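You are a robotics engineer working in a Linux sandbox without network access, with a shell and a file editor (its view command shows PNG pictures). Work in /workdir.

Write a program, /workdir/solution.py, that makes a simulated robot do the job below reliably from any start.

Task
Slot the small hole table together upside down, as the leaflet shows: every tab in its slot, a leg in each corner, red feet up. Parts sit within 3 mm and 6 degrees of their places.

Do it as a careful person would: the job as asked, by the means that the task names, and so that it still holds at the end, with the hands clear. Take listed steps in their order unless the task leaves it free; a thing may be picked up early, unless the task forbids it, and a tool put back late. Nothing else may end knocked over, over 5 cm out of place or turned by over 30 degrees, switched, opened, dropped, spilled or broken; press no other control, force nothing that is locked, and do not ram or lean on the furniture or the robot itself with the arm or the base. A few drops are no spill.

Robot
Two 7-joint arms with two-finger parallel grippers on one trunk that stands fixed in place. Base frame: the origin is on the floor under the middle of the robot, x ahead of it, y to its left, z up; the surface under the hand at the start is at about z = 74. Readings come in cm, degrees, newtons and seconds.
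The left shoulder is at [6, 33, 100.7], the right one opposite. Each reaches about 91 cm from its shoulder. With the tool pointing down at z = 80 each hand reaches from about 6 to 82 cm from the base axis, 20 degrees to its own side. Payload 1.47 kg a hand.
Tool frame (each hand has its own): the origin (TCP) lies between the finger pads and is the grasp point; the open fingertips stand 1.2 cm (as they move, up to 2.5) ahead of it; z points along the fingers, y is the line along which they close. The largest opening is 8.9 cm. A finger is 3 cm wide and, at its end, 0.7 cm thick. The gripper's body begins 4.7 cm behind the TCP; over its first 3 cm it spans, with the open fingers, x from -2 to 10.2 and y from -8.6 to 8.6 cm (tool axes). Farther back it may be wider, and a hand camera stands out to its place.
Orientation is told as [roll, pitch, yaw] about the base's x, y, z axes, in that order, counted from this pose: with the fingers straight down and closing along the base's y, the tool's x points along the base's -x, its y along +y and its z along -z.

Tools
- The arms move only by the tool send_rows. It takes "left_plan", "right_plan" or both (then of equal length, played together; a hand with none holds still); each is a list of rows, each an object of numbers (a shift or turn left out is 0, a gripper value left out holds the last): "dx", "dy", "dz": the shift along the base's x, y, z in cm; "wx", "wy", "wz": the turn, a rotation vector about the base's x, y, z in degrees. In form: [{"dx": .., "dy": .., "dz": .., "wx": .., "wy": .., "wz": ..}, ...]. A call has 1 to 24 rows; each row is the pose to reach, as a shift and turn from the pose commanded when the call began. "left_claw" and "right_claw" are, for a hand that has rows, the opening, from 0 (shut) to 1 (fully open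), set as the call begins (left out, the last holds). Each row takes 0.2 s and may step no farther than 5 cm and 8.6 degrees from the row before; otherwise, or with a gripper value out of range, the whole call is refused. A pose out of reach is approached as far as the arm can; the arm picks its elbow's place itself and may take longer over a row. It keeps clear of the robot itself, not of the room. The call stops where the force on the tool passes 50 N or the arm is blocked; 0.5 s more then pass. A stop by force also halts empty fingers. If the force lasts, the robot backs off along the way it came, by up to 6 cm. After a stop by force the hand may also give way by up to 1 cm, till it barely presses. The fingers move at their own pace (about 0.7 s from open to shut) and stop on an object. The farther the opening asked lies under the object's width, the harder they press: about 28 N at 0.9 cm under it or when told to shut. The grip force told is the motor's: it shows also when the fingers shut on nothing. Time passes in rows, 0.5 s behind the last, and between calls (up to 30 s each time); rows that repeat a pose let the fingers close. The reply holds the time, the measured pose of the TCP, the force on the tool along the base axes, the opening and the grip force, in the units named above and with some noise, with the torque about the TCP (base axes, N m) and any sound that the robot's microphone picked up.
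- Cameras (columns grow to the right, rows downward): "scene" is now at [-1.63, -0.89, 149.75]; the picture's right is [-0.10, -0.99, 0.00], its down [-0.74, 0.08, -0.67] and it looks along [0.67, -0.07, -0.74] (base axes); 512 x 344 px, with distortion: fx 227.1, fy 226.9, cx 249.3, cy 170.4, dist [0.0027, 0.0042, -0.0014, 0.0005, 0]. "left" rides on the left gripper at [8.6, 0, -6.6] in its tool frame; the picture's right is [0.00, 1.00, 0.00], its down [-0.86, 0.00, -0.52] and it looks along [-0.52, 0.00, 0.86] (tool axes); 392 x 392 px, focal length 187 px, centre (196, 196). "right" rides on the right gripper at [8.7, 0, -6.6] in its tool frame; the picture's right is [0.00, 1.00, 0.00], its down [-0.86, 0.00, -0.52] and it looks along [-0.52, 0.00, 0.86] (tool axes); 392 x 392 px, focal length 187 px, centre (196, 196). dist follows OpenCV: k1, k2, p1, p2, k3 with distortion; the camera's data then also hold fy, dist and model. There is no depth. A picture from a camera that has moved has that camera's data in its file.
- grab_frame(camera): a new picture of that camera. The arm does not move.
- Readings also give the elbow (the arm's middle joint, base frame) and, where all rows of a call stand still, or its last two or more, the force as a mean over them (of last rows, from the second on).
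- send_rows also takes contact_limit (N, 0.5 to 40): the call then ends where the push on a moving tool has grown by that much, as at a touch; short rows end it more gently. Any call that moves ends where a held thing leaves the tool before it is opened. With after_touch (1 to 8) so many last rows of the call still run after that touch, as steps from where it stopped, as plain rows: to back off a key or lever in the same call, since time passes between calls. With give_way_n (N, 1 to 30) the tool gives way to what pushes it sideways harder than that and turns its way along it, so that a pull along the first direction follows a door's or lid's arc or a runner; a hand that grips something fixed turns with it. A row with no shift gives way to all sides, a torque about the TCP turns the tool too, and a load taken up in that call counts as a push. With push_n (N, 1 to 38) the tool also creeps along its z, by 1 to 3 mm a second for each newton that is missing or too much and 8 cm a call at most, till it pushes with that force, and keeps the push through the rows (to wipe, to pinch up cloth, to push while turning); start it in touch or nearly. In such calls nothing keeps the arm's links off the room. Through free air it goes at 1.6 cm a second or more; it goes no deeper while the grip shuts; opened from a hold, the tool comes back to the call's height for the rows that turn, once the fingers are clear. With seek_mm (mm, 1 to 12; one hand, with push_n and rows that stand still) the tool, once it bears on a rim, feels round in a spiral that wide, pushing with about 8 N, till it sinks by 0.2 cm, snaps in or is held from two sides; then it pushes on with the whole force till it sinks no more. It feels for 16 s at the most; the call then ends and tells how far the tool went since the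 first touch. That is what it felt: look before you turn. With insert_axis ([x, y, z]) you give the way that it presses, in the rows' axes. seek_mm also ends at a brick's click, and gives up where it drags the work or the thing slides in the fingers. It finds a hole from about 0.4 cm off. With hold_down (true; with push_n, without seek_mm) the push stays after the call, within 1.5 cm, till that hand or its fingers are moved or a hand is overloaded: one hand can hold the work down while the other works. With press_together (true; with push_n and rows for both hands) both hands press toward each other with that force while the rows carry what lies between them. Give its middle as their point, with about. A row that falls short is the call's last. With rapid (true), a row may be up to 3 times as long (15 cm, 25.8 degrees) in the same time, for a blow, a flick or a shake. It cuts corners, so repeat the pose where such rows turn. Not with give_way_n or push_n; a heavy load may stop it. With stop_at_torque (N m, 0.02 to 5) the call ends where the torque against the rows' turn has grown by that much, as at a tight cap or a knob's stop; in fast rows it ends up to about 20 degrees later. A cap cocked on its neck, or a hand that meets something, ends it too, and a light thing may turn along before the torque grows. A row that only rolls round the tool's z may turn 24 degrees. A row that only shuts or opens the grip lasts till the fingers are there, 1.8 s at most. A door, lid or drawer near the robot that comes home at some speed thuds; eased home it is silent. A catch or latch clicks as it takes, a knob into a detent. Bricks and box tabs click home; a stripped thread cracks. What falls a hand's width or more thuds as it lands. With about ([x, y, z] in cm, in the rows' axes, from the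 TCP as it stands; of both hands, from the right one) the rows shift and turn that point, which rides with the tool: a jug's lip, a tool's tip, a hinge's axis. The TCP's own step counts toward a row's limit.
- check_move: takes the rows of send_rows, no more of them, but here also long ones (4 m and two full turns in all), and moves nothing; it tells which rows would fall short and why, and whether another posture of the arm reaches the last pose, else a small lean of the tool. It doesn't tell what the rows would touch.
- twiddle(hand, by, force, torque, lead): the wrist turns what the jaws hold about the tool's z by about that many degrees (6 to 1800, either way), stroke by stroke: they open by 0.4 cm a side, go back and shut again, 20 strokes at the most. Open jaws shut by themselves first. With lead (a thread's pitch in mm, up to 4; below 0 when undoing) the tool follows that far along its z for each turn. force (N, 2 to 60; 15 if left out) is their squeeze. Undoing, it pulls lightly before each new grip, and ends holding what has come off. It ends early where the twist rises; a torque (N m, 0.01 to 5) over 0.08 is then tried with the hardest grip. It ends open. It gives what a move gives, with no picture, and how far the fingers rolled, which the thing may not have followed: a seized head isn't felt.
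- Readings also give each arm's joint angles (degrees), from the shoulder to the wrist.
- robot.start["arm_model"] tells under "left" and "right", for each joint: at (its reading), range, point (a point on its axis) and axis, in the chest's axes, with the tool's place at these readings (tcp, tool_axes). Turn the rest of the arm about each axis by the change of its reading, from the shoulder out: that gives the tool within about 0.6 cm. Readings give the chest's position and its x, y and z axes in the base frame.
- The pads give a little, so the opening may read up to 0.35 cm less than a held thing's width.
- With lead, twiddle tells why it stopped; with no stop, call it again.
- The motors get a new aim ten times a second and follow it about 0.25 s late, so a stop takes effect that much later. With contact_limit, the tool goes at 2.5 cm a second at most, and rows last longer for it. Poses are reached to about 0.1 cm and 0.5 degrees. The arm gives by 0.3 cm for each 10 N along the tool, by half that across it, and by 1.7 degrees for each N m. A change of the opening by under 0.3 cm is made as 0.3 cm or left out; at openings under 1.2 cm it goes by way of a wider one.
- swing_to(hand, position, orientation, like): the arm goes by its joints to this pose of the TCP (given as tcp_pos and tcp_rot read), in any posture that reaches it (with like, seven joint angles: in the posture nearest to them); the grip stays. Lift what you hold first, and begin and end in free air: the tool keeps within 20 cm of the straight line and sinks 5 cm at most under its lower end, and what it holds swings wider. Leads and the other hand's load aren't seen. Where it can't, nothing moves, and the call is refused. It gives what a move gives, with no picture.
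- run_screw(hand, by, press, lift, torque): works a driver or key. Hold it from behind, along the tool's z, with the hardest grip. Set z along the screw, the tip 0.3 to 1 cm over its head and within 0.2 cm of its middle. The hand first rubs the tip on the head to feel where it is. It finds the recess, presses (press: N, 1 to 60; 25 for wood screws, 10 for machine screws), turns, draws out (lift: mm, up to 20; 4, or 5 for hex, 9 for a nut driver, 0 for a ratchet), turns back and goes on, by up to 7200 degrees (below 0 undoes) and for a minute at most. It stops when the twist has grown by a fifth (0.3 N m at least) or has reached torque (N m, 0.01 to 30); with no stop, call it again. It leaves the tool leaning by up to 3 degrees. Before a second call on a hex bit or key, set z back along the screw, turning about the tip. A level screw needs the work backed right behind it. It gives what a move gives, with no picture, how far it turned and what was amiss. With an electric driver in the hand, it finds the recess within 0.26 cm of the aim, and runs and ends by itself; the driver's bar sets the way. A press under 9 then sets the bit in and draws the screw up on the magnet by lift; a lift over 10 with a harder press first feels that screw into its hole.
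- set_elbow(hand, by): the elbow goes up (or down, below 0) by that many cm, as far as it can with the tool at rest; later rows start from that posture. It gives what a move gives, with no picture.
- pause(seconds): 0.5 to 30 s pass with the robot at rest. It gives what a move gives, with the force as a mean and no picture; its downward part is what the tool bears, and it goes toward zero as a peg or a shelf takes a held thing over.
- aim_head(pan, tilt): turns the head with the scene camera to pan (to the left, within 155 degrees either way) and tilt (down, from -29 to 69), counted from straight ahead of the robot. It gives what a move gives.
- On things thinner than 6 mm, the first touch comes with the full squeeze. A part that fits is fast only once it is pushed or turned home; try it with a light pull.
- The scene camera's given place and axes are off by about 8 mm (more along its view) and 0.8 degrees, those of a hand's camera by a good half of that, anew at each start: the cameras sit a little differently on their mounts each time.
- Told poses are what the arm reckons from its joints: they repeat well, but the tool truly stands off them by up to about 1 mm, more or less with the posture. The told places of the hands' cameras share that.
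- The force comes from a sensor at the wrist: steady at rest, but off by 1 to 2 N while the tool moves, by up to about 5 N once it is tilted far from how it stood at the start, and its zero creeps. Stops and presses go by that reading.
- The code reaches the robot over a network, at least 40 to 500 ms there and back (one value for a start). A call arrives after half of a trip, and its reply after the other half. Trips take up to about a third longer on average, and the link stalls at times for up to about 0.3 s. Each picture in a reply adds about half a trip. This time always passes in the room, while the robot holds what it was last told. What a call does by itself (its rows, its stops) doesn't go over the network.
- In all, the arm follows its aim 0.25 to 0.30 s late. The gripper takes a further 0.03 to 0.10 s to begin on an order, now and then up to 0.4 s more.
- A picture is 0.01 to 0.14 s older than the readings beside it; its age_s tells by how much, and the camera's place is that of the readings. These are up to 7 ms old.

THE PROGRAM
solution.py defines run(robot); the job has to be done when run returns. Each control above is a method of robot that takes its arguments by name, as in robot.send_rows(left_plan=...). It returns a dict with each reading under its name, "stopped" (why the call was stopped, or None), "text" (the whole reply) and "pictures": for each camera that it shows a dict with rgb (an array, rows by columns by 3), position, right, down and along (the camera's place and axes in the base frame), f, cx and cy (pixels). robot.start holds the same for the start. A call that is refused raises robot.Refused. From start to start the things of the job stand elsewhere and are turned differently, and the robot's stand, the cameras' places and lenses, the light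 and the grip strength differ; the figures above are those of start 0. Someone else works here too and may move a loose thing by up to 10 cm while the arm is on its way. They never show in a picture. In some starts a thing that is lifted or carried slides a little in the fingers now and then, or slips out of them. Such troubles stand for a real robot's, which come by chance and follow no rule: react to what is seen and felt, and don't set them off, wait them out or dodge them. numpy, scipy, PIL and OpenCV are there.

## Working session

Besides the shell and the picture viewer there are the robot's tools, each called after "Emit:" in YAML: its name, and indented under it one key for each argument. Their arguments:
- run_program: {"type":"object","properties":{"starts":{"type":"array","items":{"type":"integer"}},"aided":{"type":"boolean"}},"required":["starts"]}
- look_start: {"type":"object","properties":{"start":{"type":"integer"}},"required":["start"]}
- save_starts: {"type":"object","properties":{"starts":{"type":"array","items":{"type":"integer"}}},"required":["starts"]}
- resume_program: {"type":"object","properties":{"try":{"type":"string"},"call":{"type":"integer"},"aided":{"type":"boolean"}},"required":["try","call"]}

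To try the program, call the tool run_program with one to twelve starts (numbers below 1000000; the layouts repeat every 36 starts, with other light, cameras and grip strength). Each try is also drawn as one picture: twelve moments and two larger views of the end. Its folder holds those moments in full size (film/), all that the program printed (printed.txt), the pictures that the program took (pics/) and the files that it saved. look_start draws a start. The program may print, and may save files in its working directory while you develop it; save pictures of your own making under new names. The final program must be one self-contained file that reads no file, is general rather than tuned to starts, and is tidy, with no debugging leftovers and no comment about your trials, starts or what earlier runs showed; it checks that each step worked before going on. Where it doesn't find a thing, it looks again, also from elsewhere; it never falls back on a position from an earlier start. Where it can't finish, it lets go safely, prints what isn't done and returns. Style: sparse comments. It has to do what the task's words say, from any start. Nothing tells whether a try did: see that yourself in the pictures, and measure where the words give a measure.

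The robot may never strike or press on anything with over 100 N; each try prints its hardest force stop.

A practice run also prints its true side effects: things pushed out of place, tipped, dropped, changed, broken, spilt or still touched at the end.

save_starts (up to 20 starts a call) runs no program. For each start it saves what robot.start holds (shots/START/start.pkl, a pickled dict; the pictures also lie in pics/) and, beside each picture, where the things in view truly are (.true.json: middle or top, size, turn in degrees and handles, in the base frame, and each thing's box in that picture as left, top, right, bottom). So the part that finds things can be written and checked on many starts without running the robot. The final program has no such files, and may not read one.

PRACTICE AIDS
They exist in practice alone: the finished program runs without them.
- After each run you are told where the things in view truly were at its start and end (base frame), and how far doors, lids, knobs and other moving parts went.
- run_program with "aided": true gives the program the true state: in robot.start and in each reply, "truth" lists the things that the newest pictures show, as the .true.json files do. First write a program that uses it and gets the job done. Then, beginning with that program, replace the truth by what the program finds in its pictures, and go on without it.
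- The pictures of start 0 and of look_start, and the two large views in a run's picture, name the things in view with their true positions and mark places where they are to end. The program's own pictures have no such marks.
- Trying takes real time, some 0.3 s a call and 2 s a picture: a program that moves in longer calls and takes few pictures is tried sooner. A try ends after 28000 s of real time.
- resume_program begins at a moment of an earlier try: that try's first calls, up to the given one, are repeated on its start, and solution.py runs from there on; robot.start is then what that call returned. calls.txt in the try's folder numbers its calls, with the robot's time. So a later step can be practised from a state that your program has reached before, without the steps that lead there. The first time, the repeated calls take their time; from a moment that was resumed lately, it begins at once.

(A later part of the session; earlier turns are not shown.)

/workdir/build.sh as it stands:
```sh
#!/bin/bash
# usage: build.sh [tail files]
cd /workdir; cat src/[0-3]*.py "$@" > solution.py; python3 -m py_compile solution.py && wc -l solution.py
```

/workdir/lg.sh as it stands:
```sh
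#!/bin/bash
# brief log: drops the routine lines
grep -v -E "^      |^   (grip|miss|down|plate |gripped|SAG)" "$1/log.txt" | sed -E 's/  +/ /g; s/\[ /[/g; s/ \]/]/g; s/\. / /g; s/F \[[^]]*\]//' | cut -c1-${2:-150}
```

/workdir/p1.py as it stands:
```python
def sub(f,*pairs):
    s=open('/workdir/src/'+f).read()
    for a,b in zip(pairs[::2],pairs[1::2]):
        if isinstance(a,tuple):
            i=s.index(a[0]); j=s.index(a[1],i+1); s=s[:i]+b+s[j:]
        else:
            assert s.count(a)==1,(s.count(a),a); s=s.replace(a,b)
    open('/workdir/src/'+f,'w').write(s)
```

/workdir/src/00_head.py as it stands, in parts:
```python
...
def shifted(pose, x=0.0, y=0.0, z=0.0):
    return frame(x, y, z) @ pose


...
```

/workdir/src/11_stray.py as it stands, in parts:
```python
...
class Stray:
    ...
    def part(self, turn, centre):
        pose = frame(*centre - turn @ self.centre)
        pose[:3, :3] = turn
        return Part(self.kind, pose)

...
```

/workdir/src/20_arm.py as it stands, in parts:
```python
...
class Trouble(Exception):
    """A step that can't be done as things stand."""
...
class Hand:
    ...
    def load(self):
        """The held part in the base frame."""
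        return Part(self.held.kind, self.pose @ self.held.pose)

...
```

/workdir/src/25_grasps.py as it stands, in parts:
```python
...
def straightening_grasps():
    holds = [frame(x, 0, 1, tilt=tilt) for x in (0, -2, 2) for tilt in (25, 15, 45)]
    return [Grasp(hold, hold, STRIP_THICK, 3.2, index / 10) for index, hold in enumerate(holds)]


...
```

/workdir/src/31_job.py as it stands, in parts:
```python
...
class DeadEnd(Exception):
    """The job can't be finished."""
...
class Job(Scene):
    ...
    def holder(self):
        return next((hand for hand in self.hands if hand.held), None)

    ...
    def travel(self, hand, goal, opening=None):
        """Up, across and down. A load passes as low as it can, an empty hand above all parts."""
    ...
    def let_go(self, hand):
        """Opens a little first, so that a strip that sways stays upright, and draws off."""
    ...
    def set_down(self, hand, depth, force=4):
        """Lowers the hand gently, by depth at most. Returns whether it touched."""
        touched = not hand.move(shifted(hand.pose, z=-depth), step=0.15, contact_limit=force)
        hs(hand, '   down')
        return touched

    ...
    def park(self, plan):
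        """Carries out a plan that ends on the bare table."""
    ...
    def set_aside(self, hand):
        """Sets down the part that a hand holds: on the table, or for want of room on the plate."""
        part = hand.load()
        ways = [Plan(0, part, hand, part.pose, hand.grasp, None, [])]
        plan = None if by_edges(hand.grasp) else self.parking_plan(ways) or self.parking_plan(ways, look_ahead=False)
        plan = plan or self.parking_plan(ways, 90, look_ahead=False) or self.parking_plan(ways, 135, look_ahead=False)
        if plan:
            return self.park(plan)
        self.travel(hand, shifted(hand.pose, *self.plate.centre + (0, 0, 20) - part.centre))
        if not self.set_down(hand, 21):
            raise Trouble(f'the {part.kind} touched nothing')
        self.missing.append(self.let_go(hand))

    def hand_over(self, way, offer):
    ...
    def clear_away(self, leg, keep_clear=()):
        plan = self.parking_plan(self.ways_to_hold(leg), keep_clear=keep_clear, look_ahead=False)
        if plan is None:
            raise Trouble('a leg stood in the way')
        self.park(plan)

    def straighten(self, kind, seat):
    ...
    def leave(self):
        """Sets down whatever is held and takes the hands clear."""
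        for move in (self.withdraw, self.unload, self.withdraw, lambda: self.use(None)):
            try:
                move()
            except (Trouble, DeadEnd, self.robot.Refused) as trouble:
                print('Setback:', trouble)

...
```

Emit:
run_program:
  starts: [40,41,62,75,77,83,84,98]

```text
start 40: the program ran to its end; ended at 1028 s after 579 calls; force stops 0; side effects: none; picture: runs/025_start40/film.png
truly, at the start (base frame, cm): slotted hole plate middle [71.6, 12.0, 74.3], turned -86.0 degrees; long rib middle [72.0, 37.6, 76.9], turned 0.0 degrees; long apron middle [72.0, 34.2, 76.9], turned 0.0 degrees; long rib middle [72.0, 30.8, 76.9], turned 0.0 degrees; long apron middle [72.0, 27.4, 76.9], turned 0.0 degrees; cross rib middle [72.0, -8.4, 76.9], turned 0.0 degrees; short apron middle [72.0, -11.8, 76.9], turned 0.0 degrees; cross rib middle [72.0, -15.2, 76.9], turned 0.0 degrees; short apron middle [72.0, -18.6, 76.9], turned 0.0 degrees; square tube leg middle [54.2, -2.9, 79.5], turned -100.0 degrees; square tube leg middle [55.2, -12.5, 79.5], turned 61.0 degrees; square tube leg middle [56.2, 15.7, 79.5], turned -167.0 degrees; square tube leg middle [53.9, 6.3, 79.5], turned -101.0 degrees; knurled nut middle [62.6, -48.0, 74.8], turned -90.0 degrees; pipe flange middle [70.4, -47.0, 74.9], turned -90.0 degrees
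truly, at the end (base frame, cm): slotted hole plate middle [61.3, 8.1, 74.3], turned -84.0 degrees; long rib middle [66.3, 8.6, 76.6], turned -84.0 degrees; long apron middle [70.8, 9.2, 76.6], turned -84.0 degrees; long rib middle [56.4, 7.6, 76.6], turned -84.0 degrees; long apron middle [51.9, 7.1, 76.6], turned -84.0 degrees; cross rib middle [62.1, 0.7, 76.6], turned 6.0 degrees; short apron middle [62.7, -3.8, 76.6], turned 6.0 degrees; cross rib middle [60.5, 15.6, 76.6], turned 6.0 degrees; short apron middle [60.0, 20.1, 76.6], turned 6.0 degrees; square tube leg middle [69.6, -0.8, 80.1], turned -84.0 degrees; square tube leg middle [53.1, 17.1, 80.1], turned 6.0 degrees; square tube leg middle [67.5, 18.6, 80.1], turned -173.0 degrees; square tube leg middle [55.2, -2.4, 80.1], turned -84.0 degrees; blue hose middle [58.5, 59.6, 74.5]; knurled nut middle [62.6, -48.0, 74.8], turned -90.0 degrees; knurled nut middle [62.6, -55.0, 74.8], turned -90.0 degrees
The table is assembled.

start 41: the program ran to its end; ended at 3458 s after 2043 calls; force stops 0; side effects: none; picture: runs/025_start41/film.png
truly, at the start (base frame, cm): slotted hole plate middle [58.2, 4.4, 74.3], turned -100.0 degrees; long rib middle [62.0, 32.6, 76.9], turned 0.0 degrees; long apron middle [62.0, 29.2, 76.9], turned 0.0 degrees; long rib middle [62.0, 25.8, 76.9], turned 0.0 degrees; long apron middle [62.0, 22.4, 76.9], turned 0.0 degrees; cross rib middle [62.0, -13.4, 76.9], turned 0.0 degrees; short apron middle [62.0, -16.8, 76.9], turned 0.0 degrees; cross rib middle [62.0, -20.2, 76.9], turned 0.0 degrees; short apron middle [62.0, -23.6, 76.9], turned 0.0 degrees; square tube leg middle [54.4, -29.9, 79.5], turned 66.0 degrees; square tube leg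 middle [64.3, -29.0, 79.5], turned 61.0 degrees; square tube leg middle [44.1, 26.4, 79.5], turned 51.0 degrees; square tube leg middle [48.9, -14.5, 79.5], turned -178.0 degrees
truly, at the end (base frame, cm): slotted hole plate middle [58.8, 4.0, 74.3], turned -104.0 degrees; long rib middle [63.6, 2.8, 76.6], turned -104.0 degrees; long apron middle [68.0, 1.7, 76.6], turned 76.0 degrees; long rib middle [53.9, 5.3, 76.6], turned -104.0 degrees; long apron middle [49.5, 6.3, 76.6], turned -104.0 degrees; cross rib middle [60.6, 11.3, 76.6], turned -14.0 degrees; short apron middle [61.7, 15.7, 76.6], turned -14.0 degrees; cross rib middle [56.9, -3.2, 76.6], turned -14.0 degrees; short apron middle [55.8, -7.6, 76.6], turned -14.0 degrees; square tube leg middle [49.3, -3.6, 80.1], turned 76.0 degrees; square tube leg middle [54.2, 15.3, 80.1], turned -14.0 degrees; square tube leg middle [46.2, -19.3, 76.0], turned 0.0 degrees; square tube leg middle [68.2, 11.7, 80.1], turned 166.0 degrees; blue hose middle [48.5, 54.6, 74.5]; knurled nut middle [52.6, -53.0, 74.8], turned -90.0 degrees; knurled nut middle [52.6, -60.0, 74.8], turned -90.0 degrees
Setback: a long rib slipped out of the fingers
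Setback: the hand could not get to where it was going
Setback: the fingers missed the long rib
Setback: the leg was no longer there
Setback: the leg was no longer there
Setback: a leg slipped out of the fingers
Setback: the leg was no longer there
Setback: it found no way there; nothing moved
Setback: it found no way there; nothing moved
Setback: it found no way there; nothing moved
Setback: it found no way there; nothing moved
Setback: it found no way there; nothing moved
Setback: it found no way there; nothing moved
Setback: it found no way there; nothing moved
Setback: the leg touched nothing
Not done: 1 x leg (the leg touched nothing).

start 62: the program ran to its end; ended at 1109 s after 693 calls; force stops 0; side effects: none; picture: runs/025_start62/film.png
truly, at the start (base frame, cm): slotted hole plate middle [67.3, 6.2, 74.3], turned -85.0 degrees; long rib middle [67.0, 32.6, 76.9], turned 0.0 degrees; long apron middle [67.0, 29.2, 76.9], turned 0.0 degrees; long rib middle [67.0, 25.8, 76.9], turned 0.0 degrees; long apron middle [67.0, 22.4, 76.9], turned 0.0 degrees; cross rib middle [67.0, -13.4, 76.9], turned 0.0 degrees; short apron middle [67.0, -16.8, 76.9], turned 0.0 degrees; cross rib middle [67.0, -20.2, 76.9], turned 0.0 degrees; short apron middle [67.0, -23.6, 76.9], turned 0.0 degrees; square tube leg middle [51.7, -9.8, 79.5], turned 164.0 degrees; square tube leg middle [59.5, -31.8, 79.5], turned -22.0 degrees; square tube leg middle [49.2, 6.5, 79.5], turned -49.0 degrees; square tube leg middle [49.6, -20.7, 79.5], turned -59.0 degrees
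truly, at the end (base frame, cm): slotted hole plate middle [67.1, 6.2, 74.3], turned -84.0 degrees; long rib middle [62.1, 5.7, 76.6], turned -84.0 degrees; long apron middle [76.5, 7.3, 76.6], turned -84.0 degrees; long rib middle [72.0, 6.8, 76.6], turned -84.0 degrees; long apron middle [57.6, 5.2, 76.6], turned -84.0 degrees; cross rib middle [66.3, 13.7, 76.6], turned 6.0 degrees; short apron middle [65.8, 18.2, 76.6], turned 6.0 degrees; cross rib middle [67.8, -1.2, 76.6], turned 6.0 degrees; short apron middle [67.0, -23.6, 76.9], turned 0.0 degrees; square tube leg middle [51.7, -9.7, 79.5], turned 163.0 degrees; square tube leg middle [65.3, -31.7, 79.5], turned -45.0 degrees; square tube leg middle [47.3, 6.3, 79.5], turned -89.0 degrees; square tube leg middle [49.6, -20.7, 79.5], turned -59.0 degrees; blue hose middle [53.5, 54.6, 74.5]; knurled nut middle [57.6, -53.0, 74.8], turned -90.0 degrees; knurled nut middle [57.6, -60.0, 74.8], turned -90.0 degrees
Setback: a leg slipped out of the fingers
Setback: a cross rib slipped out of the fingers
Setback: a long apron slipped out of the fingers
Not done: 1 x short apron, 4 x leg (a long apron slipped out of the fingers).

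start 75: the program ran to its end; ended at 1467 s after 990 calls; force stops 0; side effects: none; picture: runs/025_start75/film.png
truly, at the start (base frame, cm): slotted hole plate middle [61.8, 2.0, 74.3], turned -178.0 degrees; long rib middle [62.0, 32.6, 76.9], turned 0.0 degrees; long apron middle [62.0, 29.2, 76.9], turned 0.0 degrees; long rib middle [62.0, 25.8, 76.9], turned 0.0 degrees; long apron middle [62.0, 22.4, 76.9], turned 0.0 degrees; cross rib middle [62.0, -13.4, 76.9], turned 0.0 degrees; short apron middle [62.0, -16.8, 76.9], turned 0.0 degrees; cross rib middle [62.0, -20.2, 76.9], turned 0.0 degrees; short apron middle [62.0, -23.6, 76.9], turned 0.0 degrees; square tube leg middle [59.9, -29.2, 79.5], turned 135.0 degrees; square tube leg middle [41.7, -29.6, 79.5], turned 104.0 degrees; square tube leg middle [47.3, -13.4, 79.5], turned 7.0 degrees; square tube leg middle [43.9, -22.8, 79.5], turned 7.0 degrees
truly, at the end (base frame, cm): slotted hole plate middle [61.7, 1.9, 74.3], turned -178.0 degrees; long rib middle [61.4, 6.9, 76.6], turned 2.0 degrees; long apron middle [61.3, 11.5, 76.6], turned 2.0 degrees; long rib middle [61.9, -3.0, 76.6], turned 2.0 degrees; long apron middle [62.1, -7.6, 76.6], turned 3.0 degrees; cross rib middle [69.1, 2.3, 76.6], turned -88.0 degrees; short apron middle [74.0, 2.5, 76.6], turned -88.0 degrees; cross rib middle [54.2, 1.6, 76.6], turned 92.0 degrees; short apron middle [49.6, 1.4, 76.6], turned 92.0 degrees; square tube leg middle [52.1, -5.7, 80.1], turned 92.0 degrees; square tube leg middle [71.0, 9.6, 80.1], turned -178.0 degrees; square tube leg middle [51.5, 8.9, 80.1], turned 2.0 degrees; square tube leg middle [71.6, -4.8, 80.1], turned 92.0 degrees; blue hose middle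 [48.5, 54.6, 74.5]; knurled nut middle [52.6, -53.0, 74.8], turned -90.0 degrees; knurled nut middle [52.6, -60.0, 74.8], turned -90.0 degrees
Setback: a long rib slipped out of the fingers
Setback: the long rib was no longer there
Setback: the fingers had no room at a long rib
Setback: the fingers had no room at a long rib
Setback: the fingers had no room at a long rib
Setback: a leg slipped out of the fingers
Setback: a short apron leaned where no hand could get at it
Setback: a short apron leaned where no hand could get at it
Setback: a short apron leaned where no hand could get at it
Setback: a short apron leaned where no hand could get at it
Setback: a short apron leaned where no hand could get at it
Setback: a short apron leaned where no hand could get at it
Setback: a short apron leaned where no hand could get at it
Setback: a short apron leaned where no hand could get at it
Setback: a short apron leaned where no hand could get at it
Setback: a short apron leaned where no hand could get at it
Setback: a short apron leaned where no hand could get at it
Setback: a short apron leaned where no hand could get at it
Setback: a short apron leaned where no hand could get at it
Setback: a short apron leaned where no hand could get at it
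Not done: the last check (a short apron leaned where no hand could get at it).

start 77: the program ran to its end; ended at 1022 s after 736 calls; force stops 0; side effects: none; picture: runs/025_start77/film.png
truly, at the start (base frame, cm): slotted hole plate middle [58.2, 4.4, 74.3], turned -100.0 degrees; long rib middle [62.0, 32.6, 76.9], turned 0.0 degrees; long apron middle [62.0, 29.2, 76.9], turned 0.0 degrees; long rib middle [62.0, 25.8, 76.9], turned 0.0 degrees; long apron middle [62.0, 22.4, 76.9], turned 0.0 degrees; cross rib middle [62.0, -13.4, 76.9], turned 0.0 degrees; short apron middle [62.0, -16.8, 76.9], turned 0.0 degrees; cross rib middle [62.0, -20.2, 76.9], turned 0.0 degrees; short apron middle [62.0, -23.6, 76.9], turned 0.0 degrees; square tube leg middle [54.4, -29.9, 79.5], turned 66.0 degrees; square tube leg middle [64.3, -29.0, 79.5], turned 61.0 degrees; square tube leg middle [44.1, 26.4, 79.5], turned 51.0 degrees; square tube leg middle [48.9, -14.5, 79.5], turned -178.0 degrees; knurled nut middle [52.6, -53.0, 74.8], turned -90.0 degrees; pipe flange middle [60.4, -52.0, 74.9], turned -90.0 degrees; stop peg middle [68.6, -52.5, 77.5], turned -90.0 degrees
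truly, at the end (base frame, cm): slotted hole plate middle [58.2, 4.4, 74.3], turned -100.0 degrees; long rib middle [53.3, 5.3, 76.6], turned -100.0 degrees; long apron middle [48.5, 6.2, 76.6], turned -100.0 degrees; long rib middle [63.1, 3.5, 76.6], turned -100.0 degrees; long apron middle [67.6, 2.7, 76.6], turned -100.0 degrees; cross rib middle [59.6, 11.8, 76.6], turned -10.0 degrees; short apron middle [60.4, 16.3, 76.6], turned -10.0 degrees; cross rib middle [56.9, -2.9, 76.6], turned -11.0 degrees; short apron middle [56.0, -7.4, 76.6], turned -11.0 degrees; square tube leg middle [80.5, -29.6, 79.5], turned 90.0 degrees; square tube leg middle [58.7, 4.4, 76.6], turned 16.0 degrees; square tube leg middle [46.4, 30.5, 79.5], turned 90.0 degrees; square tube leg middle [46.0, -15.5, 79.5], turned 180.0 degrees; blue hose middle [48.5, 54.6, 74.5]; knurled nut middle [52.6, -53.0, 74.8], turned -90.0 degrees; knurled nut middle [52.6, -60.0, 74.8], turned -90.0 degrees
Setback: a leg slipped out of the fingers
Setback: a leg slipped out of the fingers
Setback: it found no way there; nothing moved
Setback: it found no way there; nothing moved
Setback: it found no way there; nothing moved
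Setback: it found no way there; nothing moved
Setback: it found no way there; nothing moved
Setback: it found no way there; nothing moved
Setback: it found no way there; nothing moved
Setback: it found no way there; nothing moved
Setback: it found no way there; nothing moved
Setback: it found no way there; nothing moved
Setback: it found no way there; nothing moved
Setback: it found no way there; nothing moved
Setback: it found no way there; nothing moved
Setback: it found no way there; nothing moved
Setback: it found no way there; nothing moved
Setback: it found no way there; nothing moved
Setback: it found no way there; nothing moved
Setback: it found no way there; nothing moved
Setback: it found no way there; nothing moved
Setback: it found no way there; nothing moved
Setback: it found no way there; nothing moved
Not done: 4 x leg (it found no way there; nothing moved).
Setback: it found no way there; nothing moved

start 83: the program ran to its end; ended at 864 s after 538 calls; force stops 0; side effects: none; picture: runs/025_start83/film.png
truly, at the start (base frame, cm): slotted hole plate middle [47.6, 9.5, 74.3], turned -177.0 degrees; long rib middle [57.0, 32.6, 76.9], turned 0.0 degrees; long apron middle [57.0, 29.2, 76.9], turned 0.0 degrees; long rib middle [57.0, 25.8, 76.9], turned 0.0 degrees; long apron middle [57.0, 22.4, 76.9], turned 0.0 degrees; cross rib middle [57.0, -13.4, 76.9], turned 0.0 degrees; short apron middle [57.0, -16.8, 76.9], turned 0.0 degrees; cross rib middle [57.0, -20.2, 76.9], turned 0.0 degrees; short apron middle [57.0, -23.6, 76.9], turned 0.0 degrees; square tube leg middle [60.6, -6.4, 79.5], turned -85.0 degrees; square tube leg middle [52.3, -29.5, 79.5], turned -122.0 degrees; square tube leg middle [41.0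, 34.5, 79.5], turned -144.0 degrees; square tube leg middle [39.2, -21.4, 79.5], turned -17.0 degrees; stop peg middle [63.6, -52.5, 77.5], turned -90.0 degrees; pipe flange middle [55.4, -52.0, 74.9], turned -90.0 degrees; knurled nut middle [47.6, -53.0, 74.8], turned -90.0 degrees
truly, at the end (base frame, cm): slotted hole plate middle [47.6, 9.5, 74.3], turned -177.0 degrees; long rib middle [47.9, 4.5, 76.6], turned 4.0 degrees; long apron middle [47.0, 19.0, 76.6], turned 3.0 degrees; long rib middle [47.3, 14.5, 76.6], turned 4.0 degrees; long apron middle [48.2, 0.0, 76.6], turned 4.0 degrees; cross rib middle [55.1, 10.0, 76.6], turned -86.0 degrees; short apron middle [35.6, 8.7, 76.6], turned 93.0 degrees; cross rib middle [40.1, 9.0, 76.6], turned -86.0 degrees; short apron middle [59.6, 10.2, 76.6], turned 93.0 degrees; square tube leg middle [37.4, 16.1, 80.1], turned -87.0 degrees; square tube leg middle [38.3, 1.6, 80.1], turned -177.0 degrees; square tube leg middle [56.8, 17.4, 80.1], turned -176.0 degrees; square tube leg middle [57.8, 2.9, 80.1], turned 4.0 degrees; blue hose middle [43.5, 54.5, 74.5]; knurled nut middle [47.6, -53.0, 74.8], turned -90.0 degrees; knurled nut middle [47.6, -60.0, 74.8], turned -90.0 degrees
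The table is assembled.

start 84: the program ran to its end; ended at 844 s after 486 calls; force stops 0; side effects: none; picture: runs/025_start84/film.png
truly, at the start (base frame, cm): slotted hole plate middle [65.1, 2.5, 74.3], turned -92.0 degrees; long rib middle [62.0, 32.6, 76.9], turned 0.0 degrees; long apron middle [62.0, 29.2, 76.9], turned 0.0 degrees; long rib middle [62.0, 25.8, 76.9], turned 0.0 degrees; long apron middle [62.0, 22.4, 76.9], turned 0.0 degrees; cross rib middle [62.0, -13.4, 76.9], turned 0.0 degrees; short apron middle [62.0, -16.8, 76.9], turned 0.0 degrees; cross rib middle [62.0, -20.2, 76.9], turned 0.0 degrees; short apron middle [62.0, -23.6, 76.9], turned 0.0 degrees; square tube leg middle [45.2, -13.6, 79.5], turned 123.0 degrees; square tube leg middle [59.0, -30.0, 79.5], turned 106.0 degrees; square tube leg middle [49.7, 4.8, 79.5], turned 76.0 degrees; square tube leg middle [44.9, -2.3, 79.5], turned -29.0 degrees; blue plug middle [59.7, 49.3, 74.8], turned -90.0 degrees; blue hose middle [48.5, 54.6, 74.5]
truly, at the end (base frame, cm): slotted hole plate middle [65.1, 2.5, 74.3], turned -92.0 degrees; long rib middle [70.1, 2.4, 76.6], turned -92.0 degrees; long apron middle [62.0, 29.2, 76.9], turned 0.0 degrees; long rib middle [60.1, 2.8, 76.6], turned -92.0 degrees; long apron middle [62.0, 22.5, 76.9], turned 0.0 degrees; cross rib middle [43.0, 27.2, 76.5], turned -90.0 degrees; short apron middle [62.0, -16.8, 76.9], turned 0.0 degrees; cross rib middle [65.3, 10.1, 76.6], turned -2.0 degrees; short apron middle [62.0, -23.6, 76.9], turned 0.0 degrees; square tube leg middle [45.2, -13.6, 79.5], turned 123.0 degrees; square tube leg middle [59.0, -30.0, 79.5], turned 106.0 degrees; square tube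 leg middle [49.7, 4.8, 79.5], turned 76.0 degrees; square tube leg middle [44.9, -2.3, 79.5], turned -29.0 degrees; blue hose middle [48.5, 54.6, 74.5]; knurled nut middle [52.6, -53.0, 74.8], turned -90.0 degrees; knurled nut middle [52.6, -60.0, 74.8], turned -90.0 degrees
Setback: the hand could not get to where it was going
Setback: a long rib slipped out of the fingers
solution.py:671: RuntimeWarning: divide by zero encountered in divide
  x, y = x / z, y / z
Setback: a long rib slipped out of the fingers
Setback: the cross rib did not go into its seat
Setback: it found no way there; nothing moved
Setback: it found no way there; nothing moved
Setback: it found no way there; nothing moved
Setback: it found no way there; nothing moved
Setback: it found no way there; nothing moved
Setback: it found no way there; nothing moved
Setback: it found no way there; nothing moved
Setback: it found no way there; nothing moved
Setback: it found no way there; nothing moved
Setback: it found no way there; nothing moved
Setback: it found no way there; nothing moved
Setback: it found no way there; nothing moved
Setback: it found no way there; nothing moved
Setback: it found no way there; nothing moved
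Setback: it found no way there; nothing moved
Setback: it found no way there; nothing moved
Setback: it found no way there; nothing moved
Setback: it found no way there; nothing moved
Setback: it found no way there; nothing moved
Setback: it found no way there; nothing moved
Setback: it found no way there; nothing moved
Setback: it found no way there; nothing moved
Setback: it found no way there; nothing moved
Setback: it found no way there; nothing moved
Not done: 1 x cross rib, 2 x long apron, 2 x short apron, 4 x leg (it found no way there; nothing moved).

start 98: the program ran to its end; ended at 1250 s after 665 calls; force stops 0; side effects: none; picture: runs/025_start98/film.png
truly, at the start (base frame, cm): slotted hole plate middle [67.3, 6.2, 74.3], turned -85.0 degrees; long rib middle [67.0, 32.6, 76.9], turned 0.0 degrees; long apron middle [67.0, 29.2, 76.9], turned 0.0 degrees; long rib middle [67.0, 25.8, 76.9], turned 0.0 degrees; long apron middle [67.0, 22.4, 76.9], turned 0.0 degrees; cross rib middle [67.0, -13.4, 76.9], turned 0.0 degrees; short apron middle [67.0, -16.8, 76.9], turned 0.0 degrees; cross rib middle [67.0, -20.2, 76.9], turned 0.0 degrees; short apron middle [67.0, -23.6, 76.9], turned 0.0 degrees; square tube leg middle [51.7, -9.8, 79.5], turned 164.0 degrees; square tube leg middle [59.5, -31.8, 79.5], turned -22.0 degrees; square tube leg middle [49.2, 6.5, 79.5], turned -49.0 degrees; square tube leg middle [49.6, -20.7, 79.5], turned -59.0 degrees; knurled nut middle [57.6, -53.0, 74.8], turned -90.0 degrees; pipe flange middle [65.4, -52.0, 74.9], turned -90.0 degrees; stop peg middle [73.6, -52.5, 77.5], turned -90.0 degrees
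truly, at the end (base frame, cm): slotted hole plate middle [62.1, 6.5, 74.3], turned -85.0 degrees; long rib middle [67.1, 7.0, 76.6], turned -85.0 degrees; long apron middle [71.6, 7.4, 76.6], turned -85.0 degrees; long rib middle [57.1, 6.0, 76.6], turned -85.0 degrees; long apron middle [52.6, 5.6, 76.6], turned -85.0 degrees; cross rib middle [61.4, 14.0, 76.6], turned 5.0 degrees; short apron middle [61.0, 18.5, 76.6], turned 5.0 degrees; cross rib middle [62.8, -0.9, 76.6], turned 5.0 degrees; short apron middle [67.0, -23.6, 76.9], turned 0.0 degrees; square tube leg middle [47.5, -33.7, 79.5], turned 90.0 degrees; square tube leg middle [65.3, -31.6, 79.5], turned -45.0 degrees; square tube leg middle [53.4, 40.1, 79.5], turned -45.0 degrees; square tube leg middle [49.6, -20.7, 79.5], turned -59.0 degrees; blue hose middle [53.5, 54.6, 74.5]; knurled nut middle [57.6, -53.0, 74.8], turned -90.0 degrees; knurled nut middle [57.6, -60.0, 74.8], turned -90.0 degrees
Not done: 1 x short apron, 4 x leg (no move brought it further).
```

```bash
cd /workdir && python3 - <<'E'
from p1 import sub
sub('25_grasps.py', "for x in (0, -2, 2) for tilt in (25, 45, 10)]", "for x in (0, -2, 2) for tilt in (25, 15, 45)]")
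sub('31_job.py',
"""        if plan is None:
            raise DeadEnd(f'there was no place to set a {part.kind} down')
        self.park(plan)
""","""        if plan:
            return self.park(plan)
        self.travel(hand, shifted(hand.pose, *self.plate.centre + (0, 0, 20) - part.centre))
        if not self.set_down(hand, 21):
            raise Trouble(f'the {part.kind} touched nothing')
        self.missing.append(self.let_go(hand))
""",
'''"""Sets down the part that a hand holds."""''','''"""Sets down the part that a hand holds: on the table, or for want of room on the plate."""''',
"self.unload, self.unload_on_plate, self.withdraw","self.unload, self.withdraw",
"""
    def unload_on_plate(self):
        hand = self.holder()
        if hand:
            self.travel(hand, shifted(hand.pose, *self.plate.centre + (0, 0, 20) - hand.load().centre))
            if self.set_down(hand, 21):
                self.let_go(hand)
""","")
E
./build.sh devtail.py; ./lg.sh runs/025_start84 170 | grep -v -E "seen \[|review|check" | sed -n 4,60p
```

```text
1871 solution.py
== call 47
take long rib left [62.03 25.77 79.42 -179.97 -0 0.] grasp [0 0 -0.6 0 25 0.] merit 0.0
 SHORT of [61 2.71 80.62 87.57 25 0.] at [61.11 2.65 81.22 87.5 25.6 -0.1]  T [-0.15 0.12 -0.07] w 0.39 
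TROUBLE the hand could not get to where it was going
TROUBLE a long rib slipped out of the fingers
 FOUND None
 FOUND None
 FOUND ('long rib', array([65.19, 1.88, 74.74, -80.66, 0 , -90.]), 0.66, [81, 73, 72, 76, 62], np.float32(0.2))
== call 97
RESCUE long rib [65.19 1.88 74.74 -80.66 0 -90.]
hand over at [44 8 94 -30 0 -45.]
take long rib right [65.19 1.88 74.74 -80.66 0 -90.] grasp [0 -2.45 -2.25 0 -0 90.] merit -0.0
TROUBLE a long rib slipped out of the fingers
 FOUND ('long rib', array([65.24, 2.01, 74.88, 98.39, 0 , 90.]), 0.59, [87, 64, 65, 58, 56], np.float32(0.14))
== call 123
RESCUE long rib [65.24 2.01 74.88 98.39 0 90.]
hand over at [44 -8 94 -150 0 -45.]
take long rib left [65.24 2.01 74.88 -81.61 -0 -90.] grasp [0 -2.45 -2.25 180 -0 -90.] merit -0.4
take long rib right [44.09 -8.09 94.03 -149.82 -0.78 -45.43] grasp [-6 0 -0.6 0 0 0.] merit -2.5
== call 148
park at [49 -35.47 79 135 -0 0.]
== call 154
take long rib right [49 -35.47 79 135 -0 0.] grasp [0 0 -0.6 0 25 0.] merit 0.0
 FITTED long rib [-0.03 -0.01 -0.02 -0.01 -0.12 -0.35] 0.85 141
== call 187
take long rib left [62.03 32.57 79.4 -179.99 -0 0.] grasp [0 0 -0.6 0 25 0.] merit -0.3
 FITTED long rib [-0.05 -0.01 -0.09 -0.04 -0.33 0.28] 0.89 139
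== call 222
take cross rib left [62.04 -13.46 79.47 -179.92 -0 0.02] grasp [0 0 -0.6 0 25 0.] merit 0.0
 RETRY
 RETRY
 RETRY
TROUBLE the cross rib did not go into its seat
== call 343
park at [43 24.53 79 90 -0 0.]
== call 348
take cross rib right [61.91 -20.2 79.39 179.94 0 0.07] grasp [0 0 -0.6 0 25 0.] merit 0.0
 FITTED cross rib [0.01 0.01 0.1 -0.21 0.33 0.12] 0.9 94
== call 387
take cross rib left [43 24.53 79 90 -0 0.] grasp [0 0 -0.6 0 25 0.] merit 0.0
 SWING to [63.73 -3.91 90.96 177.72 25 0.] from [51.93 11.21 90.94 128 25.1 0.2]  T [-0.03 -0.06 0.01] w 0.39 
TROUBLE it found no way there; nothing moved
 SWING to [45.6 0.17 98 180 30 0.] from [51.63 10.97 98.97 129.7 25.7 0.5]  T [-0.01 -0.09 0.03] w 0.39 
TROUBLE it found no way there; nothing moved
 SWING to [45.32 -0.07 98 180 30 0.] from [51.35 10.68 98.92 131.6 26.3 0.9]  T [0.03 -0.06 0.03] w 0.39 
TROUBLE it found no way there; nothing moved
 SWING to [45.05 -0.35 98 180 30 0.] from [51.06 10.35 98.96 133.4 26.7 1.]  T [-0.01 -0.06 0.02] w 0.39 
TROUBLE it found no way there; nothing moved
 SWING to [44.73 -0.64 98 180 30 0.] from [50.8 10.1 98.95 134.8 27.1 1.1]  T [0.05 -0.08 0.05] w 0.39 
TROUBLE it found no way there; nothing moved
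 SWING to [44.45 -0.85 98 180 30 0.] from [50.45 9.91 98.94 136.1 27.3 1.2]  T [0.05 -0.03 0.02] w 0.39 
TROUBLE it found no way there; nothing moved
 SWING to [44.17 -1.09 98 180 30 0.] from [50.27 9.69 98.94 137.6 28 1.6]  T [0.02 -0.08 0.04] w 0.39 
TROUBLE it found no way there; nothing moved
 SWING to [43.87 -1.31 98 180 30 0.] from [49.99 9.51 99 138.8 28.5 2.]  T [0.02 -0.09 0.03] w 0.39 
TROUBLE it found no way there; nothing moved
 SWING to [43.68 -1.5 98 180 30 0.] from [49.82 9.32 99.03 139.8 28.7 2.]  T [0.03 -0.09 0.04] w 0.39 
```

```bash
cd /workdir && grep -n -A14 "take long rib left \[ 62.03  25.77" runs/025_start84/log.txt | cut -c1-260 | head -30; echo; awk '/take cross rib left \[ 62.04/{f=1} f{print; if(++n>48) exit}' runs/025_start84/log.txt | sed -E 's/  +/ /g' | cut -c1-170; sed -n '395,404p' runs/025_start84/calls.txt | cut -c1-400
```

```text
395 746.7 s pause
396 747.0 s grab_frame
397 748.3 s send_rows
398 749.5 s pause
399 749.7 s grab_frame
400 753.2 s send_rows
401 754.5 s pause
402 754.7 s grab_frame
403 756.2 s send_rows
404 758.0 s send_rows
```

```bash
cd /workdir && sed -E 's/  +/ /g; s/\[ /[/g' runs/025_start84/log.txt > /tmp/l.txt; grep -n -A14 "take long rib left \[62.03 25.77" /tmp/l.txt | cut -c1-260 | head -30; echo; awk '/take cross rib left \[62.04/{f=1} f{print; if(++n>40) exit}' /tmp/l.txt | cut -c1-170
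```

```text
5:take long rib left [62.03 25.77 79.42 -179.97 -0. 0. ] grasp [0. 0. -0.6 0. 25. 0. ] merit 0.0
6- seen [-0.03 0.04 0. -0.13 -0. 0. ] 0.98 182 F [-0.6 -0.1 0.7]
7- seen [-0.03 -0.01 -0. 0.03 -0. 0. ] 0.93 64 F [-0.6 -0.1 0.7]
8- gripped -0.6 [62.07 25.71 78.81 -180. 25. 0.1 ] F [-0.5 0.5 1.2] T [0.05 0.09 -0.07] w 0.39 
9- gripped -0.6 [62.07 25.71 78.81 -180. 25. 0.1 ] F [-0.5 0.5 1.2] T [0.05 0.09 -0.07] w 0.39 
10- SHORT of [61. 2.71 80.62 87.57 25. 0. ] at [61.11 2.65 81.22 87.5 25.6 -0.1 ] F [-0.3 1.8 7.4] T [-0.15 0.12 -0.07] w 0.39 
11-TROUBLE the hand could not get to where it was going
12-TROUBLE a long rib slipped out of the fingers
13- plate [64.99 2.52 74.62 87.56] 0.79 1588
14- review cross rib [-0.1 0.01 -0. -0.07 -0. 0.13] 0.71 375
15- review cross rib [0. -0. -0.02 0.03 -0. -0.07] 0.79 323
16- review short apron [-0.04 0.01 -0. 0.02 -0. 0.08] 0.72 383
17- review leg [0. 0.08 -0.05 -0.47 -0. 0. ] 0.77 241
18- review leg [-0.09 0.05 -0.07 0.8 -0. 0. ] 0.85 132
19- review leg [-0.03 0.1 -0.06 -0.44 -0. 0. ] 0.63 146

take cross rib left [62.04 -13.46 79.47 -179.92 -0. 0.02] grasp [0. 0. -0.6 0. 25. 0. ] merit 0.0
 seen [-0.12 -0.04 0. -0.06 -0. 0. ] 0.87 116 F [-0.7 -0.5 0.7]
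 seen [-0.76 -0.01 -0. -0.03 -0. 0. ] 0.7 44 F [-0.7 -0.4 0.7]
 seen [-1.07 0.03 -0. 0.02 -0. 0. ] 0.71 46 F [-0.7 -0.4 0.7]
 seen [-0.84 -0.03 -0. -0.03 -0. 0. ] 0.62 40 F [-0.8 -0.6 0.8]
 gripped -0.4 [63.98 -13.44 78.86 180. 25.1 -0.1 ] F [-0.8 -0.2 0.8] T [0.09 -0.11 -0.07] w 0.39 
 gripped -0.4 [63.98 -13.44 78.86 180. 25.1 -0.1 ] F [-0.8 -0.2 0.8] T [0.09 -0.11 -0.07] w 0.39 
 grip [-0.03 0.03 0. 0.08 0.01 -0. ] 0.7 42
 plate [65.09 2.49 74.53 87.64] 0.88 532
 miss [0.01 0.11 0.02 -0.09 0.01 0.27]
 down [63.4 8.95 83.1 177.6 25.1 0.3 ] F [-0.7 -0.4 -1.2] T [0.05 -0.13 0.03] w 0.39 stopped in row 14 (left hand): the force on the tool changed by as much as was asked;
 SAG 0.11
 grip [0.13 0.02 0. 0.05 -0.01 -0. ] 0.58 37
 plate [65.08 2.47 74.53 87.63] 0.93 441
 miss [0.12 -0.02 0.03 -0.13 0.1 0.27]
 [0.02 -0.03 5.14 -0.17 0.1 -0.27] F [0.2 0.11 0.2 ] aim 5.2 
 [0. 0.01 4.68 -0.17 0.1 -0.27] F [0.1 0. 0.3] aim 4.75 
 [-0.03 -0. 4.17 -0.17 0.1 -0.27] F [0.1 0.1 0.2] aim 4.25 
 [0.01 -0.02 2.68 -0.13 -0. -0.36] F [-0.98 -0.54 4.8 ] aim 2.5 
 [-0.01 0.01 2.61 -0.16 -0.2 -0.09] F [-0.9 0.06 5.3 ] aim 2.5 
 [0.18 0.01 2.55 -0.1 -0.3 -0. ] F [-0.52 0.38 5.1 ] aim 2.5 
 [-0.08 -0.02 2.53 -0.16 -0.2 -0.09] F [0.08 0.6 2.5 ] aim 2.5 
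 [-0.16 -0.03 2.41 -0.16 -0. -0.09] F [0.29 0.21 7.6 ] aim 2.0 
 [-0.14 -0.03 2.42 0.2 0.3 -0. ] F [0.68 0.53 8.2 ] aim 2.0 
 [-0.1 -0.01 2.4 -0.64 0.2 0.09] F [0.49 0.32 8.2 ] aim 2.0 
 [0.07 0.01 2.43 -0.18 0.2 0.18] F [-1.03 0.76 7.8 ] aim 2.0 
 [-0.26 -0.01 2.42 -0.14 0.1 0.09] F [0.69 0.23 8.6 ] aim 2.0 
 [-0.08 0. 2.4 0.56 0.1 0.09] F [-0.53 0.68 8.2 ] aim 2.0 
 [-0.2 0.01 2.42 -0.4 0.3 -0. ] F [0.8 0.13 8.7 ] aim 2.0 
 [-0.04 -0.01 2.4 -0.4 0.2 -0. ] F [-1.61 0.23 8.1 ] aim 2.0 
 [-0.16 0.02 2.4 0.46 0.1 0.09] F [0.6 0.12 9.2 ] aim 2.0 
 [0.18 0.01 2.42 0. 0.3 -0. ] F [-0.82 0.37 8.5 ] aim 2.0 
 [-0.36 0. 2.41 -0.06 0.2 -0.09] F [0.61 -0.27 9.3 ] aim 2.0 
 RETRY
 grip [-0.04 0.01 0. 0.25 -0. -0. ] 0.61 35
 plate [65.06 2.47 74.5 87.65] 0.84 508
 miss [0.03 -0.05 -0.04 0.17 -0.11 -0.09]
 down [63.54 9.09 83.04 177.4 25.4 -0.1 ] F [-0.7 -0.4 -1.6] T [0.03 -0.09 0.03] w 0.39 stopped in row 14 (left hand): the force on the tool changed by as much as was ask
 SAG -0.05
 grip [0.05 -0.05 0. -0.03 0. -0. ] 0.62 67
 plate [65.08 2.5 74.52 87.62] 0.94 498
```

```bash
cd /workdir && ./lg.sh runs/025_start98 150 | grep -v -E "seen \[|review|check|== call" | sed -n 4,60p | cut -c1-120; echo; ./lg.sh runs/025_start62 150 | grep -v -E "seen \[|review|check|== call" | sed -n 4,60p | cut -c1-120 | tail -32
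```

```text
take long rib left [67.1 25.83 79.4 179.99 -0 0.] grasp [0 0 -0.6 0 25 0.] merit 0.0
 FITTED long rib [0.01 0.01 0.07 -0.02 -0.07 0.02] 0.71 112
park at [53.41 40.19 85 135 -0 0.]
take leg left [49.26 6.54 84.96 131.13 -0 0.] grasp [0 0 -1.4 0 15 0.] merit 0.0
park at [47.41 -33.81 85 90 -0 0.]
take leg right [51.8 -9.78 84.97 164.32 -0 0.] grasp [0 0 -1.4 0 15 0.] merit 0.0
drag to [61.49 6.17 74.6 94.75]
take long rib left [62.51 5.76 79.1 94.75 -0 0.] grasp [0 0 -0.6 0 25 0.] merit 0.0
 dragged [57.06 6.07 78.6 94.8 24.6 -0.7]  T [0.09 -0.15 0.05] w 0.4 
take long rib left [67.15 32.61 79.4 179.94 -0 0.] grasp [0 0 -0.6 0 25 0.] merit 0.0
 FITTED long rib [0.01 0.04 0.06 -0.04 -0.1 -0.01] 0.69 110
take cross rib right [67.08 -13.37 79.4 -179.95 -0 0.] grasp [0 0 -0.6 0 25 0.] merit 0.0
 FITTED cross rib [0.04 0.03 0.07 -0.06 0.7 -0.09] 0.87 90
take cross rib right [67.09 -20.15 79.4 -179.95 -0 0.] grasp [0 0 -0.6 0 25 0.] merit 0.0
 FITTED cross rib [-0.03 0.02 0.07 -0 0.35 -0.15] 0.81 83
take long apron left [67.06 22.43 79.39 -179.98 -0 0.] grasp [0 0 -0.6 0 25 0.] merit 0.0
 FITTED long apron [0.02 -0.06 0.04 0.05 0.35 -0.04] 0.77 134
take long apron left [67.13 29.23 79.39 -179.97 -0 0.] grasp [0 0 -0.6 0 25 0.] merit 0.0
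 FITTED long apron [0.01 0.03 0.13 -0.44 0.71 -0.26] 0.74 125
take short apron right [67.08 -16.77 79.39 -179.93 -0 0.] grasp [2 0 -0.6 0 35 0.] merit -1.8
 PLATE SEARCHED [62.16 6.53 74.59 95.49 -0 0.]
 FITTED short apron [0.03 -0.02 -0.06 -0.06 0.12 -0.01] 0.76 103
park at [65.41 -31.81 85 135 -0 0.]
take leg right [59.66 -31.75 85 157 -0 0.] grasp [0 0 -1.4 0 15 0.] merit 0.0
park at [65.41 -31.81 85 135 -0 0.]
take leg right [65.41 -31.81 85 135 -0 0.] grasp [0 0 -1.4 0 15 0.] merit 0.0
park at [65.41 -31.81 85 135 -0 0.]
take leg right [65.41 -31.81 85 135 -0 0.] grasp [0 0 -1.4 0 15 0.] merit 0.0
park at [65.41 -31.81 85 135 -0 0.]
take leg right [65.41 -31.81 85 135 -0 0.] grasp [0 0 -1.4 0 15 0.] merit 0.0
park at [65.41 -31.81 85 135 -0 0.]
take leg right [65.41 -31.81 85 135 -0 0.] grasp [0 0 -1.4 0 15 0.] merit 0.0
park at [65.41 -31.81 85 135 -0 0.]
take leg right [65.41 -31.81 85 135 -0 0.] grasp [0 0 -1.4 0 15 0.] merit 0.0
park at [65.41 -31.81 85 135 -0 0.]
take leg right [65.41 -31.81 85 135 -0 0.] grasp [0 0 -1.4 0 15 0.] merit 0.0
park at [65.41 -31.81 85 135 -0 0.]
take leg right [65.41 -31.81 85 135 -0 0.] grasp [0 0 -1.4 0 15 0.] merit 0.0
park at [65.41 -31.81 85 135 -0 0.]
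take leg right [65.41 -31.81 85 135 -0 0.] grasp [0 0 -1.4 0 15 0.] merit 0.0
park at [65.41 -31.81 85 135 -0 0.]
take leg right [65.41 -31.81 85 135 -0 0.] grasp [0 0 -1.4 0 15 0.] merit 0.0
park at [65.41 -31.81 85 135 -0 0.]
take leg right [65.41 -31.81 85 135 -0 0.] grasp [0 0 -1.4 0 15 0.] merit 0.0
park at [65.41 -31.81 85 135 -0 0.]
take leg right [65.41 -31.81 85 135 -0 0.] grasp [0 0 -1.4 0 15 0.] merit 0.0
park at [65.41 -31.81 85 135 -0 0.]
take leg right [65.41 -31.81 85 135 -0 0.] grasp [0 0 -1.4 0 15 0.] merit 0.0
park at [65.41 -31.81 85 135 -0 0.]
take leg right [65.41 -31.81 85 135 -0 0.] grasp [0 0 -1.4 0 15 0.] merit 0.0
park at [65.41 -31.81 85 135 -0 0.]
take leg right [65.41 -31.81 85 135 -0 0.] grasp [0 0 -1.4 0 15 0.] merit 0.0
park at [65.41 -31.81 85 135 -0 0.]
take leg right [65.41 -31.81 85 135 -0 0.] grasp [0 0 -1.4 0 15 0.] merit 0.0
park at [65.41 -31.81 85 135 -0 0.]
take leg right [65.41 -31.81 85 135 -0 0.] grasp [0 0 -1.4 0 15 0.] merit 0.0
park at [65.41 -31.81 85 135 -0 0.]

 FITTED short apron [0.01 -0 0.03 -0.22 0.47 -0.05] 0.89 117
park at [65.4 -31.8 85 135 -0 0.]
take leg right [59.64 -31.82 84.94 158.61 -0 0.] grasp [0 0 -1.4 0 15 0.] merit 0.0
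park at [65.4 -31.8 85 135 -0 0.]
take leg right [65.4 -31.8 85 135 -0 0.] grasp [0 0 -1.4 0 15 0.] merit 0.0
park at [65.4 -31.8 85 135 -0 0.]
take leg right [65.4 -31.8 85 135 -0 0.] grasp [0 0 -1.4 0 15 0.] merit 0.0
park at [65.4 -31.8 85 135 -0 0.]
take leg right [65.4 -31.8 85 135 -0 0.] grasp [0 0 -1.4 0 15 0.] merit 0.0
park at [65.4 -31.8 85 135 -0 0.]
take leg right [65.4 -31.8 85 135 -0 0.] grasp [0 0 -1.4 0 15 0.] merit 0.0
park at [65.4 -31.8 85 135 -0 0.]
take leg right [65.4 -31.8 85 135 -0 0.] grasp [0 0 -1.4 0 15 0.] merit 0.0
park at [65.4 -31.8 85 135 -0 0.]
take leg right [65.4 -31.8 85 135 -0 0.] grasp [0 0 -1.4 0 15 0.] merit 0.0
park at [65.4 -31.8 85 135 -0 0.]
take leg right [65.4 -31.8 85 135 -0 0.] grasp [0 0 -1.4 0 15 0.] merit 0.0
park at [65.4 -31.8 85 135 -0 0.]
take leg right [65.4 -31.8 85 135 -0 0.] grasp [0 0 -1.4 0 15 0.] merit 0.0
park at [65.4 -31.8 85 135 -0 0.]
take leg right [65.4 -31.8 85 135 -0 0.] grasp [0 0 -1.4 0 15 0.] merit 0.0
park at [65.4 -31.8 85 135 -0 0.]
take leg right [65.4 -31.8 85 135 -0 0.] grasp [0 0 -1.4 0 15 0.] merit 0.0
park at [65.4 -31.8 85 135 -0 0.]
take leg right [65.4 -31.8 85 135 -0 0.] grasp [0 0 -1.4 0 15 0.] merit 0.0
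park at [65.4 -31.8 85 135 -0 0.]
take leg right [65.4 -31.8 85 135 -0 0.] grasp [0 0 -1.4 0 15 0.] merit 0.0
park at [65.4 -31.8 85 135 -0 0.]
take leg right [65.4 -31.8 85 135 -0 0.] grasp [0 0 -1.4 0 15 0.] merit 0.0
park at [65.4 -31.8 85 135 -0 0.]
take leg right [65.4 -31.8 85 135 -0 0.] grasp [0 0 -1.4 0 15 0.] merit 0.0
park at [65.4 -31.8 85 135 -0 0.]
```

```bash
cd /workdir && f(){ ./lg.sh runs/$1 200 | grep -v -E "seen \[|review|check|== call" | sed -E 's/ grasp.*//; s/array//; s/, \[[0-9, ]*\], np.float32/ /; s/ T \[.*//' | awk '!s[$0]++ || /TROUBLE/' | uniq | cut -c1-130; }; f 025_start75 | sed -n 4,60p | grep -v "FITTED\|STRAIGHT" | uniq; echo; f 025_start77 | sed -n 4,100p | grep -v "FITTED" | sed -n 8,30p
```

```text
take long rib left [62.06 32.54 79.4 -179.99 -0 0.]
take long rib left [62.05 25.73 79.41 -179.97 -0 0.]
TROUBLE a long rib slipped out of the fingers
 FOUND None
 FOUND ('long rib', ([62.92, 3.29, 74.82, -177.69, 0 , 90.]), 0.62 (0.11))
RESCUE long rib [62.92 3.29 74.82 -177.69 0 90.]
hand over at [44 -8 94 -150 0 -45.]
take long rib left [62.92 3.29 74.82 2.31 -0 -90.]
take long rib right [43.94 -8.2 93.98 -149.95 0.27 -44.88]
park at [41.69 7.96 79 -90 -0 0.]
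take long rib left [41.69 7.96 79 90 -0 0.]
TROUBLE the long rib was no longer there
 FOUND ('long rib', ([47.15, 7.76, 74.25, 90.14, 0 , 90.]), 0.95 (1.32))
RESCUE long rib [47.15 7.76 74.25 90.14 0 90.]
TROUBLE the fingers had no room at a long rib
RESCUE long rib [47.15 7.74 74.25 90.14 0.02 89.74]
TROUBLE the fingers had no room at a long rib
RESCUE long rib [47.16 7.76 74.27 90.16 -0.01 89.29]
TROUBLE the fingers had no room at a long rib
RESCUE long rib [47.13 7.75 74.29 90.13 0.13 89.52]
take long rib left [47.13 7.75 74.29 -89.87 -0.13 -89.52]
take long rib right [44.15 -7.99 93.95 -149.84 -0.01 -45.56]
take cross rib left [61.88 -13.34 79.46 179.82 -0 -0.11]
park at [47.69 -40.04 85 90 -0 0.]
take leg right [59.78 -29.18 84.99 133.25 -0 0.]
TROUBLE a leg slipped out of the fingers
 FOUND ('leg', ([52.09, -43.14, 76.05, 149.18, -0 , -90.]), 0.75 (0.68))
RESCUE leg [52.09 -43.14 76.05 149.18 -0 -90.]
take leg right [52.09 -43.14 76.05 178.51 90 -60.66]
take cross rib right [61.89 -20.21 79.4 179.93 -0 -0.31]
take long apron left [62.08 29.14 79.4 179.97 0 0.24]
take long apron left [62.08 22.33 79.4 179.96 0 0.18]
take short apron right [61.93 -23.58 79.39 179.93 0 0.34]
take short apron left [61.88 -16.76 79.46 179.91 0 0.42]
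take leg left [41.57 -29.59 84.94 103.12 -0 0.]
 RETRY
take leg right [43.79 -22.81 84.96 96.38 -0 0.]
 PLATE SEARCHED [61.53 1.96 74.6 2.29 -0 0.]
take leg left [47.3 -13.41 84.96 96.11 -0 0.]
take leg right [47.69 -40.04 85 90 -0 0.]
TROUBLE a short apron leaned where no hand could get at it
 FOUND ('short apron', ([49.71, 1.39, 79.15, 92.34, -0 , -0.]), 0.71 (0.27))
GAVE UP a short apron leaned where no hand could get at it

take long apron left [62.05 22.37 79.39 -179.94 -0 0.]
park at [46.12 -15.65 85 90 -0 0.]
take leg left [48.84 -14.6 84.98 90.56 -0 0.]
take short apron right [61.93 -16.83 79.38 179.85 -0 0.]
park at [80.12 -29.65 85 180 -0 0.]
take leg right [54.17 -29.92 84.99 155.19 -0 0.]
take short apron right [61.82 -23.65 79.39 179.97 -0 0.]
take leg left [44.18 26.31 84.98 -128.77 -0 0.]
TROUBLE a leg slipped out of the fingers
 FOUND ('leg', ([45.12, 25.67, 76.08, 26.35, 0 , 90.]), 0.68 (0.47))
RESCUE leg [45.12 25.67 76.08 26.35 0 90.]
park at [46.12 30.35 85 0 -0 0.]
take leg right [45.12 25.67 76.08 -71.08 90 -7.42]
 SWING to [44.92 30.35 84.84 0 -45.27 0.] from [43.99 28.99 83.64 -36.8 7.9 0.9] 
take leg left [44.12 -25.65 85 135 -0 0.]
TROUBLE a leg slipped out of the fingers
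 FOUND None
 FOUND ('leg', ([47.34, -27.39, 76.03, 55.48, -0.92, -88.66]), 0.7 (0.37))
RESCUE leg [47.34 -27.39 76.03 55.48 -0.92 -88.66]
park at [44.12 -27.65 85 0 -0 0.]
take leg left [47.34 -27.39 76.03 111.02 88.37 -34.47]
 SWING to [43.09 -27.65 109 0 -59.7 0.] from [49.29 -28.74 108.88 135.6 24.3 -1.2] 
TROUBLE it found no way there; nothing moved
```

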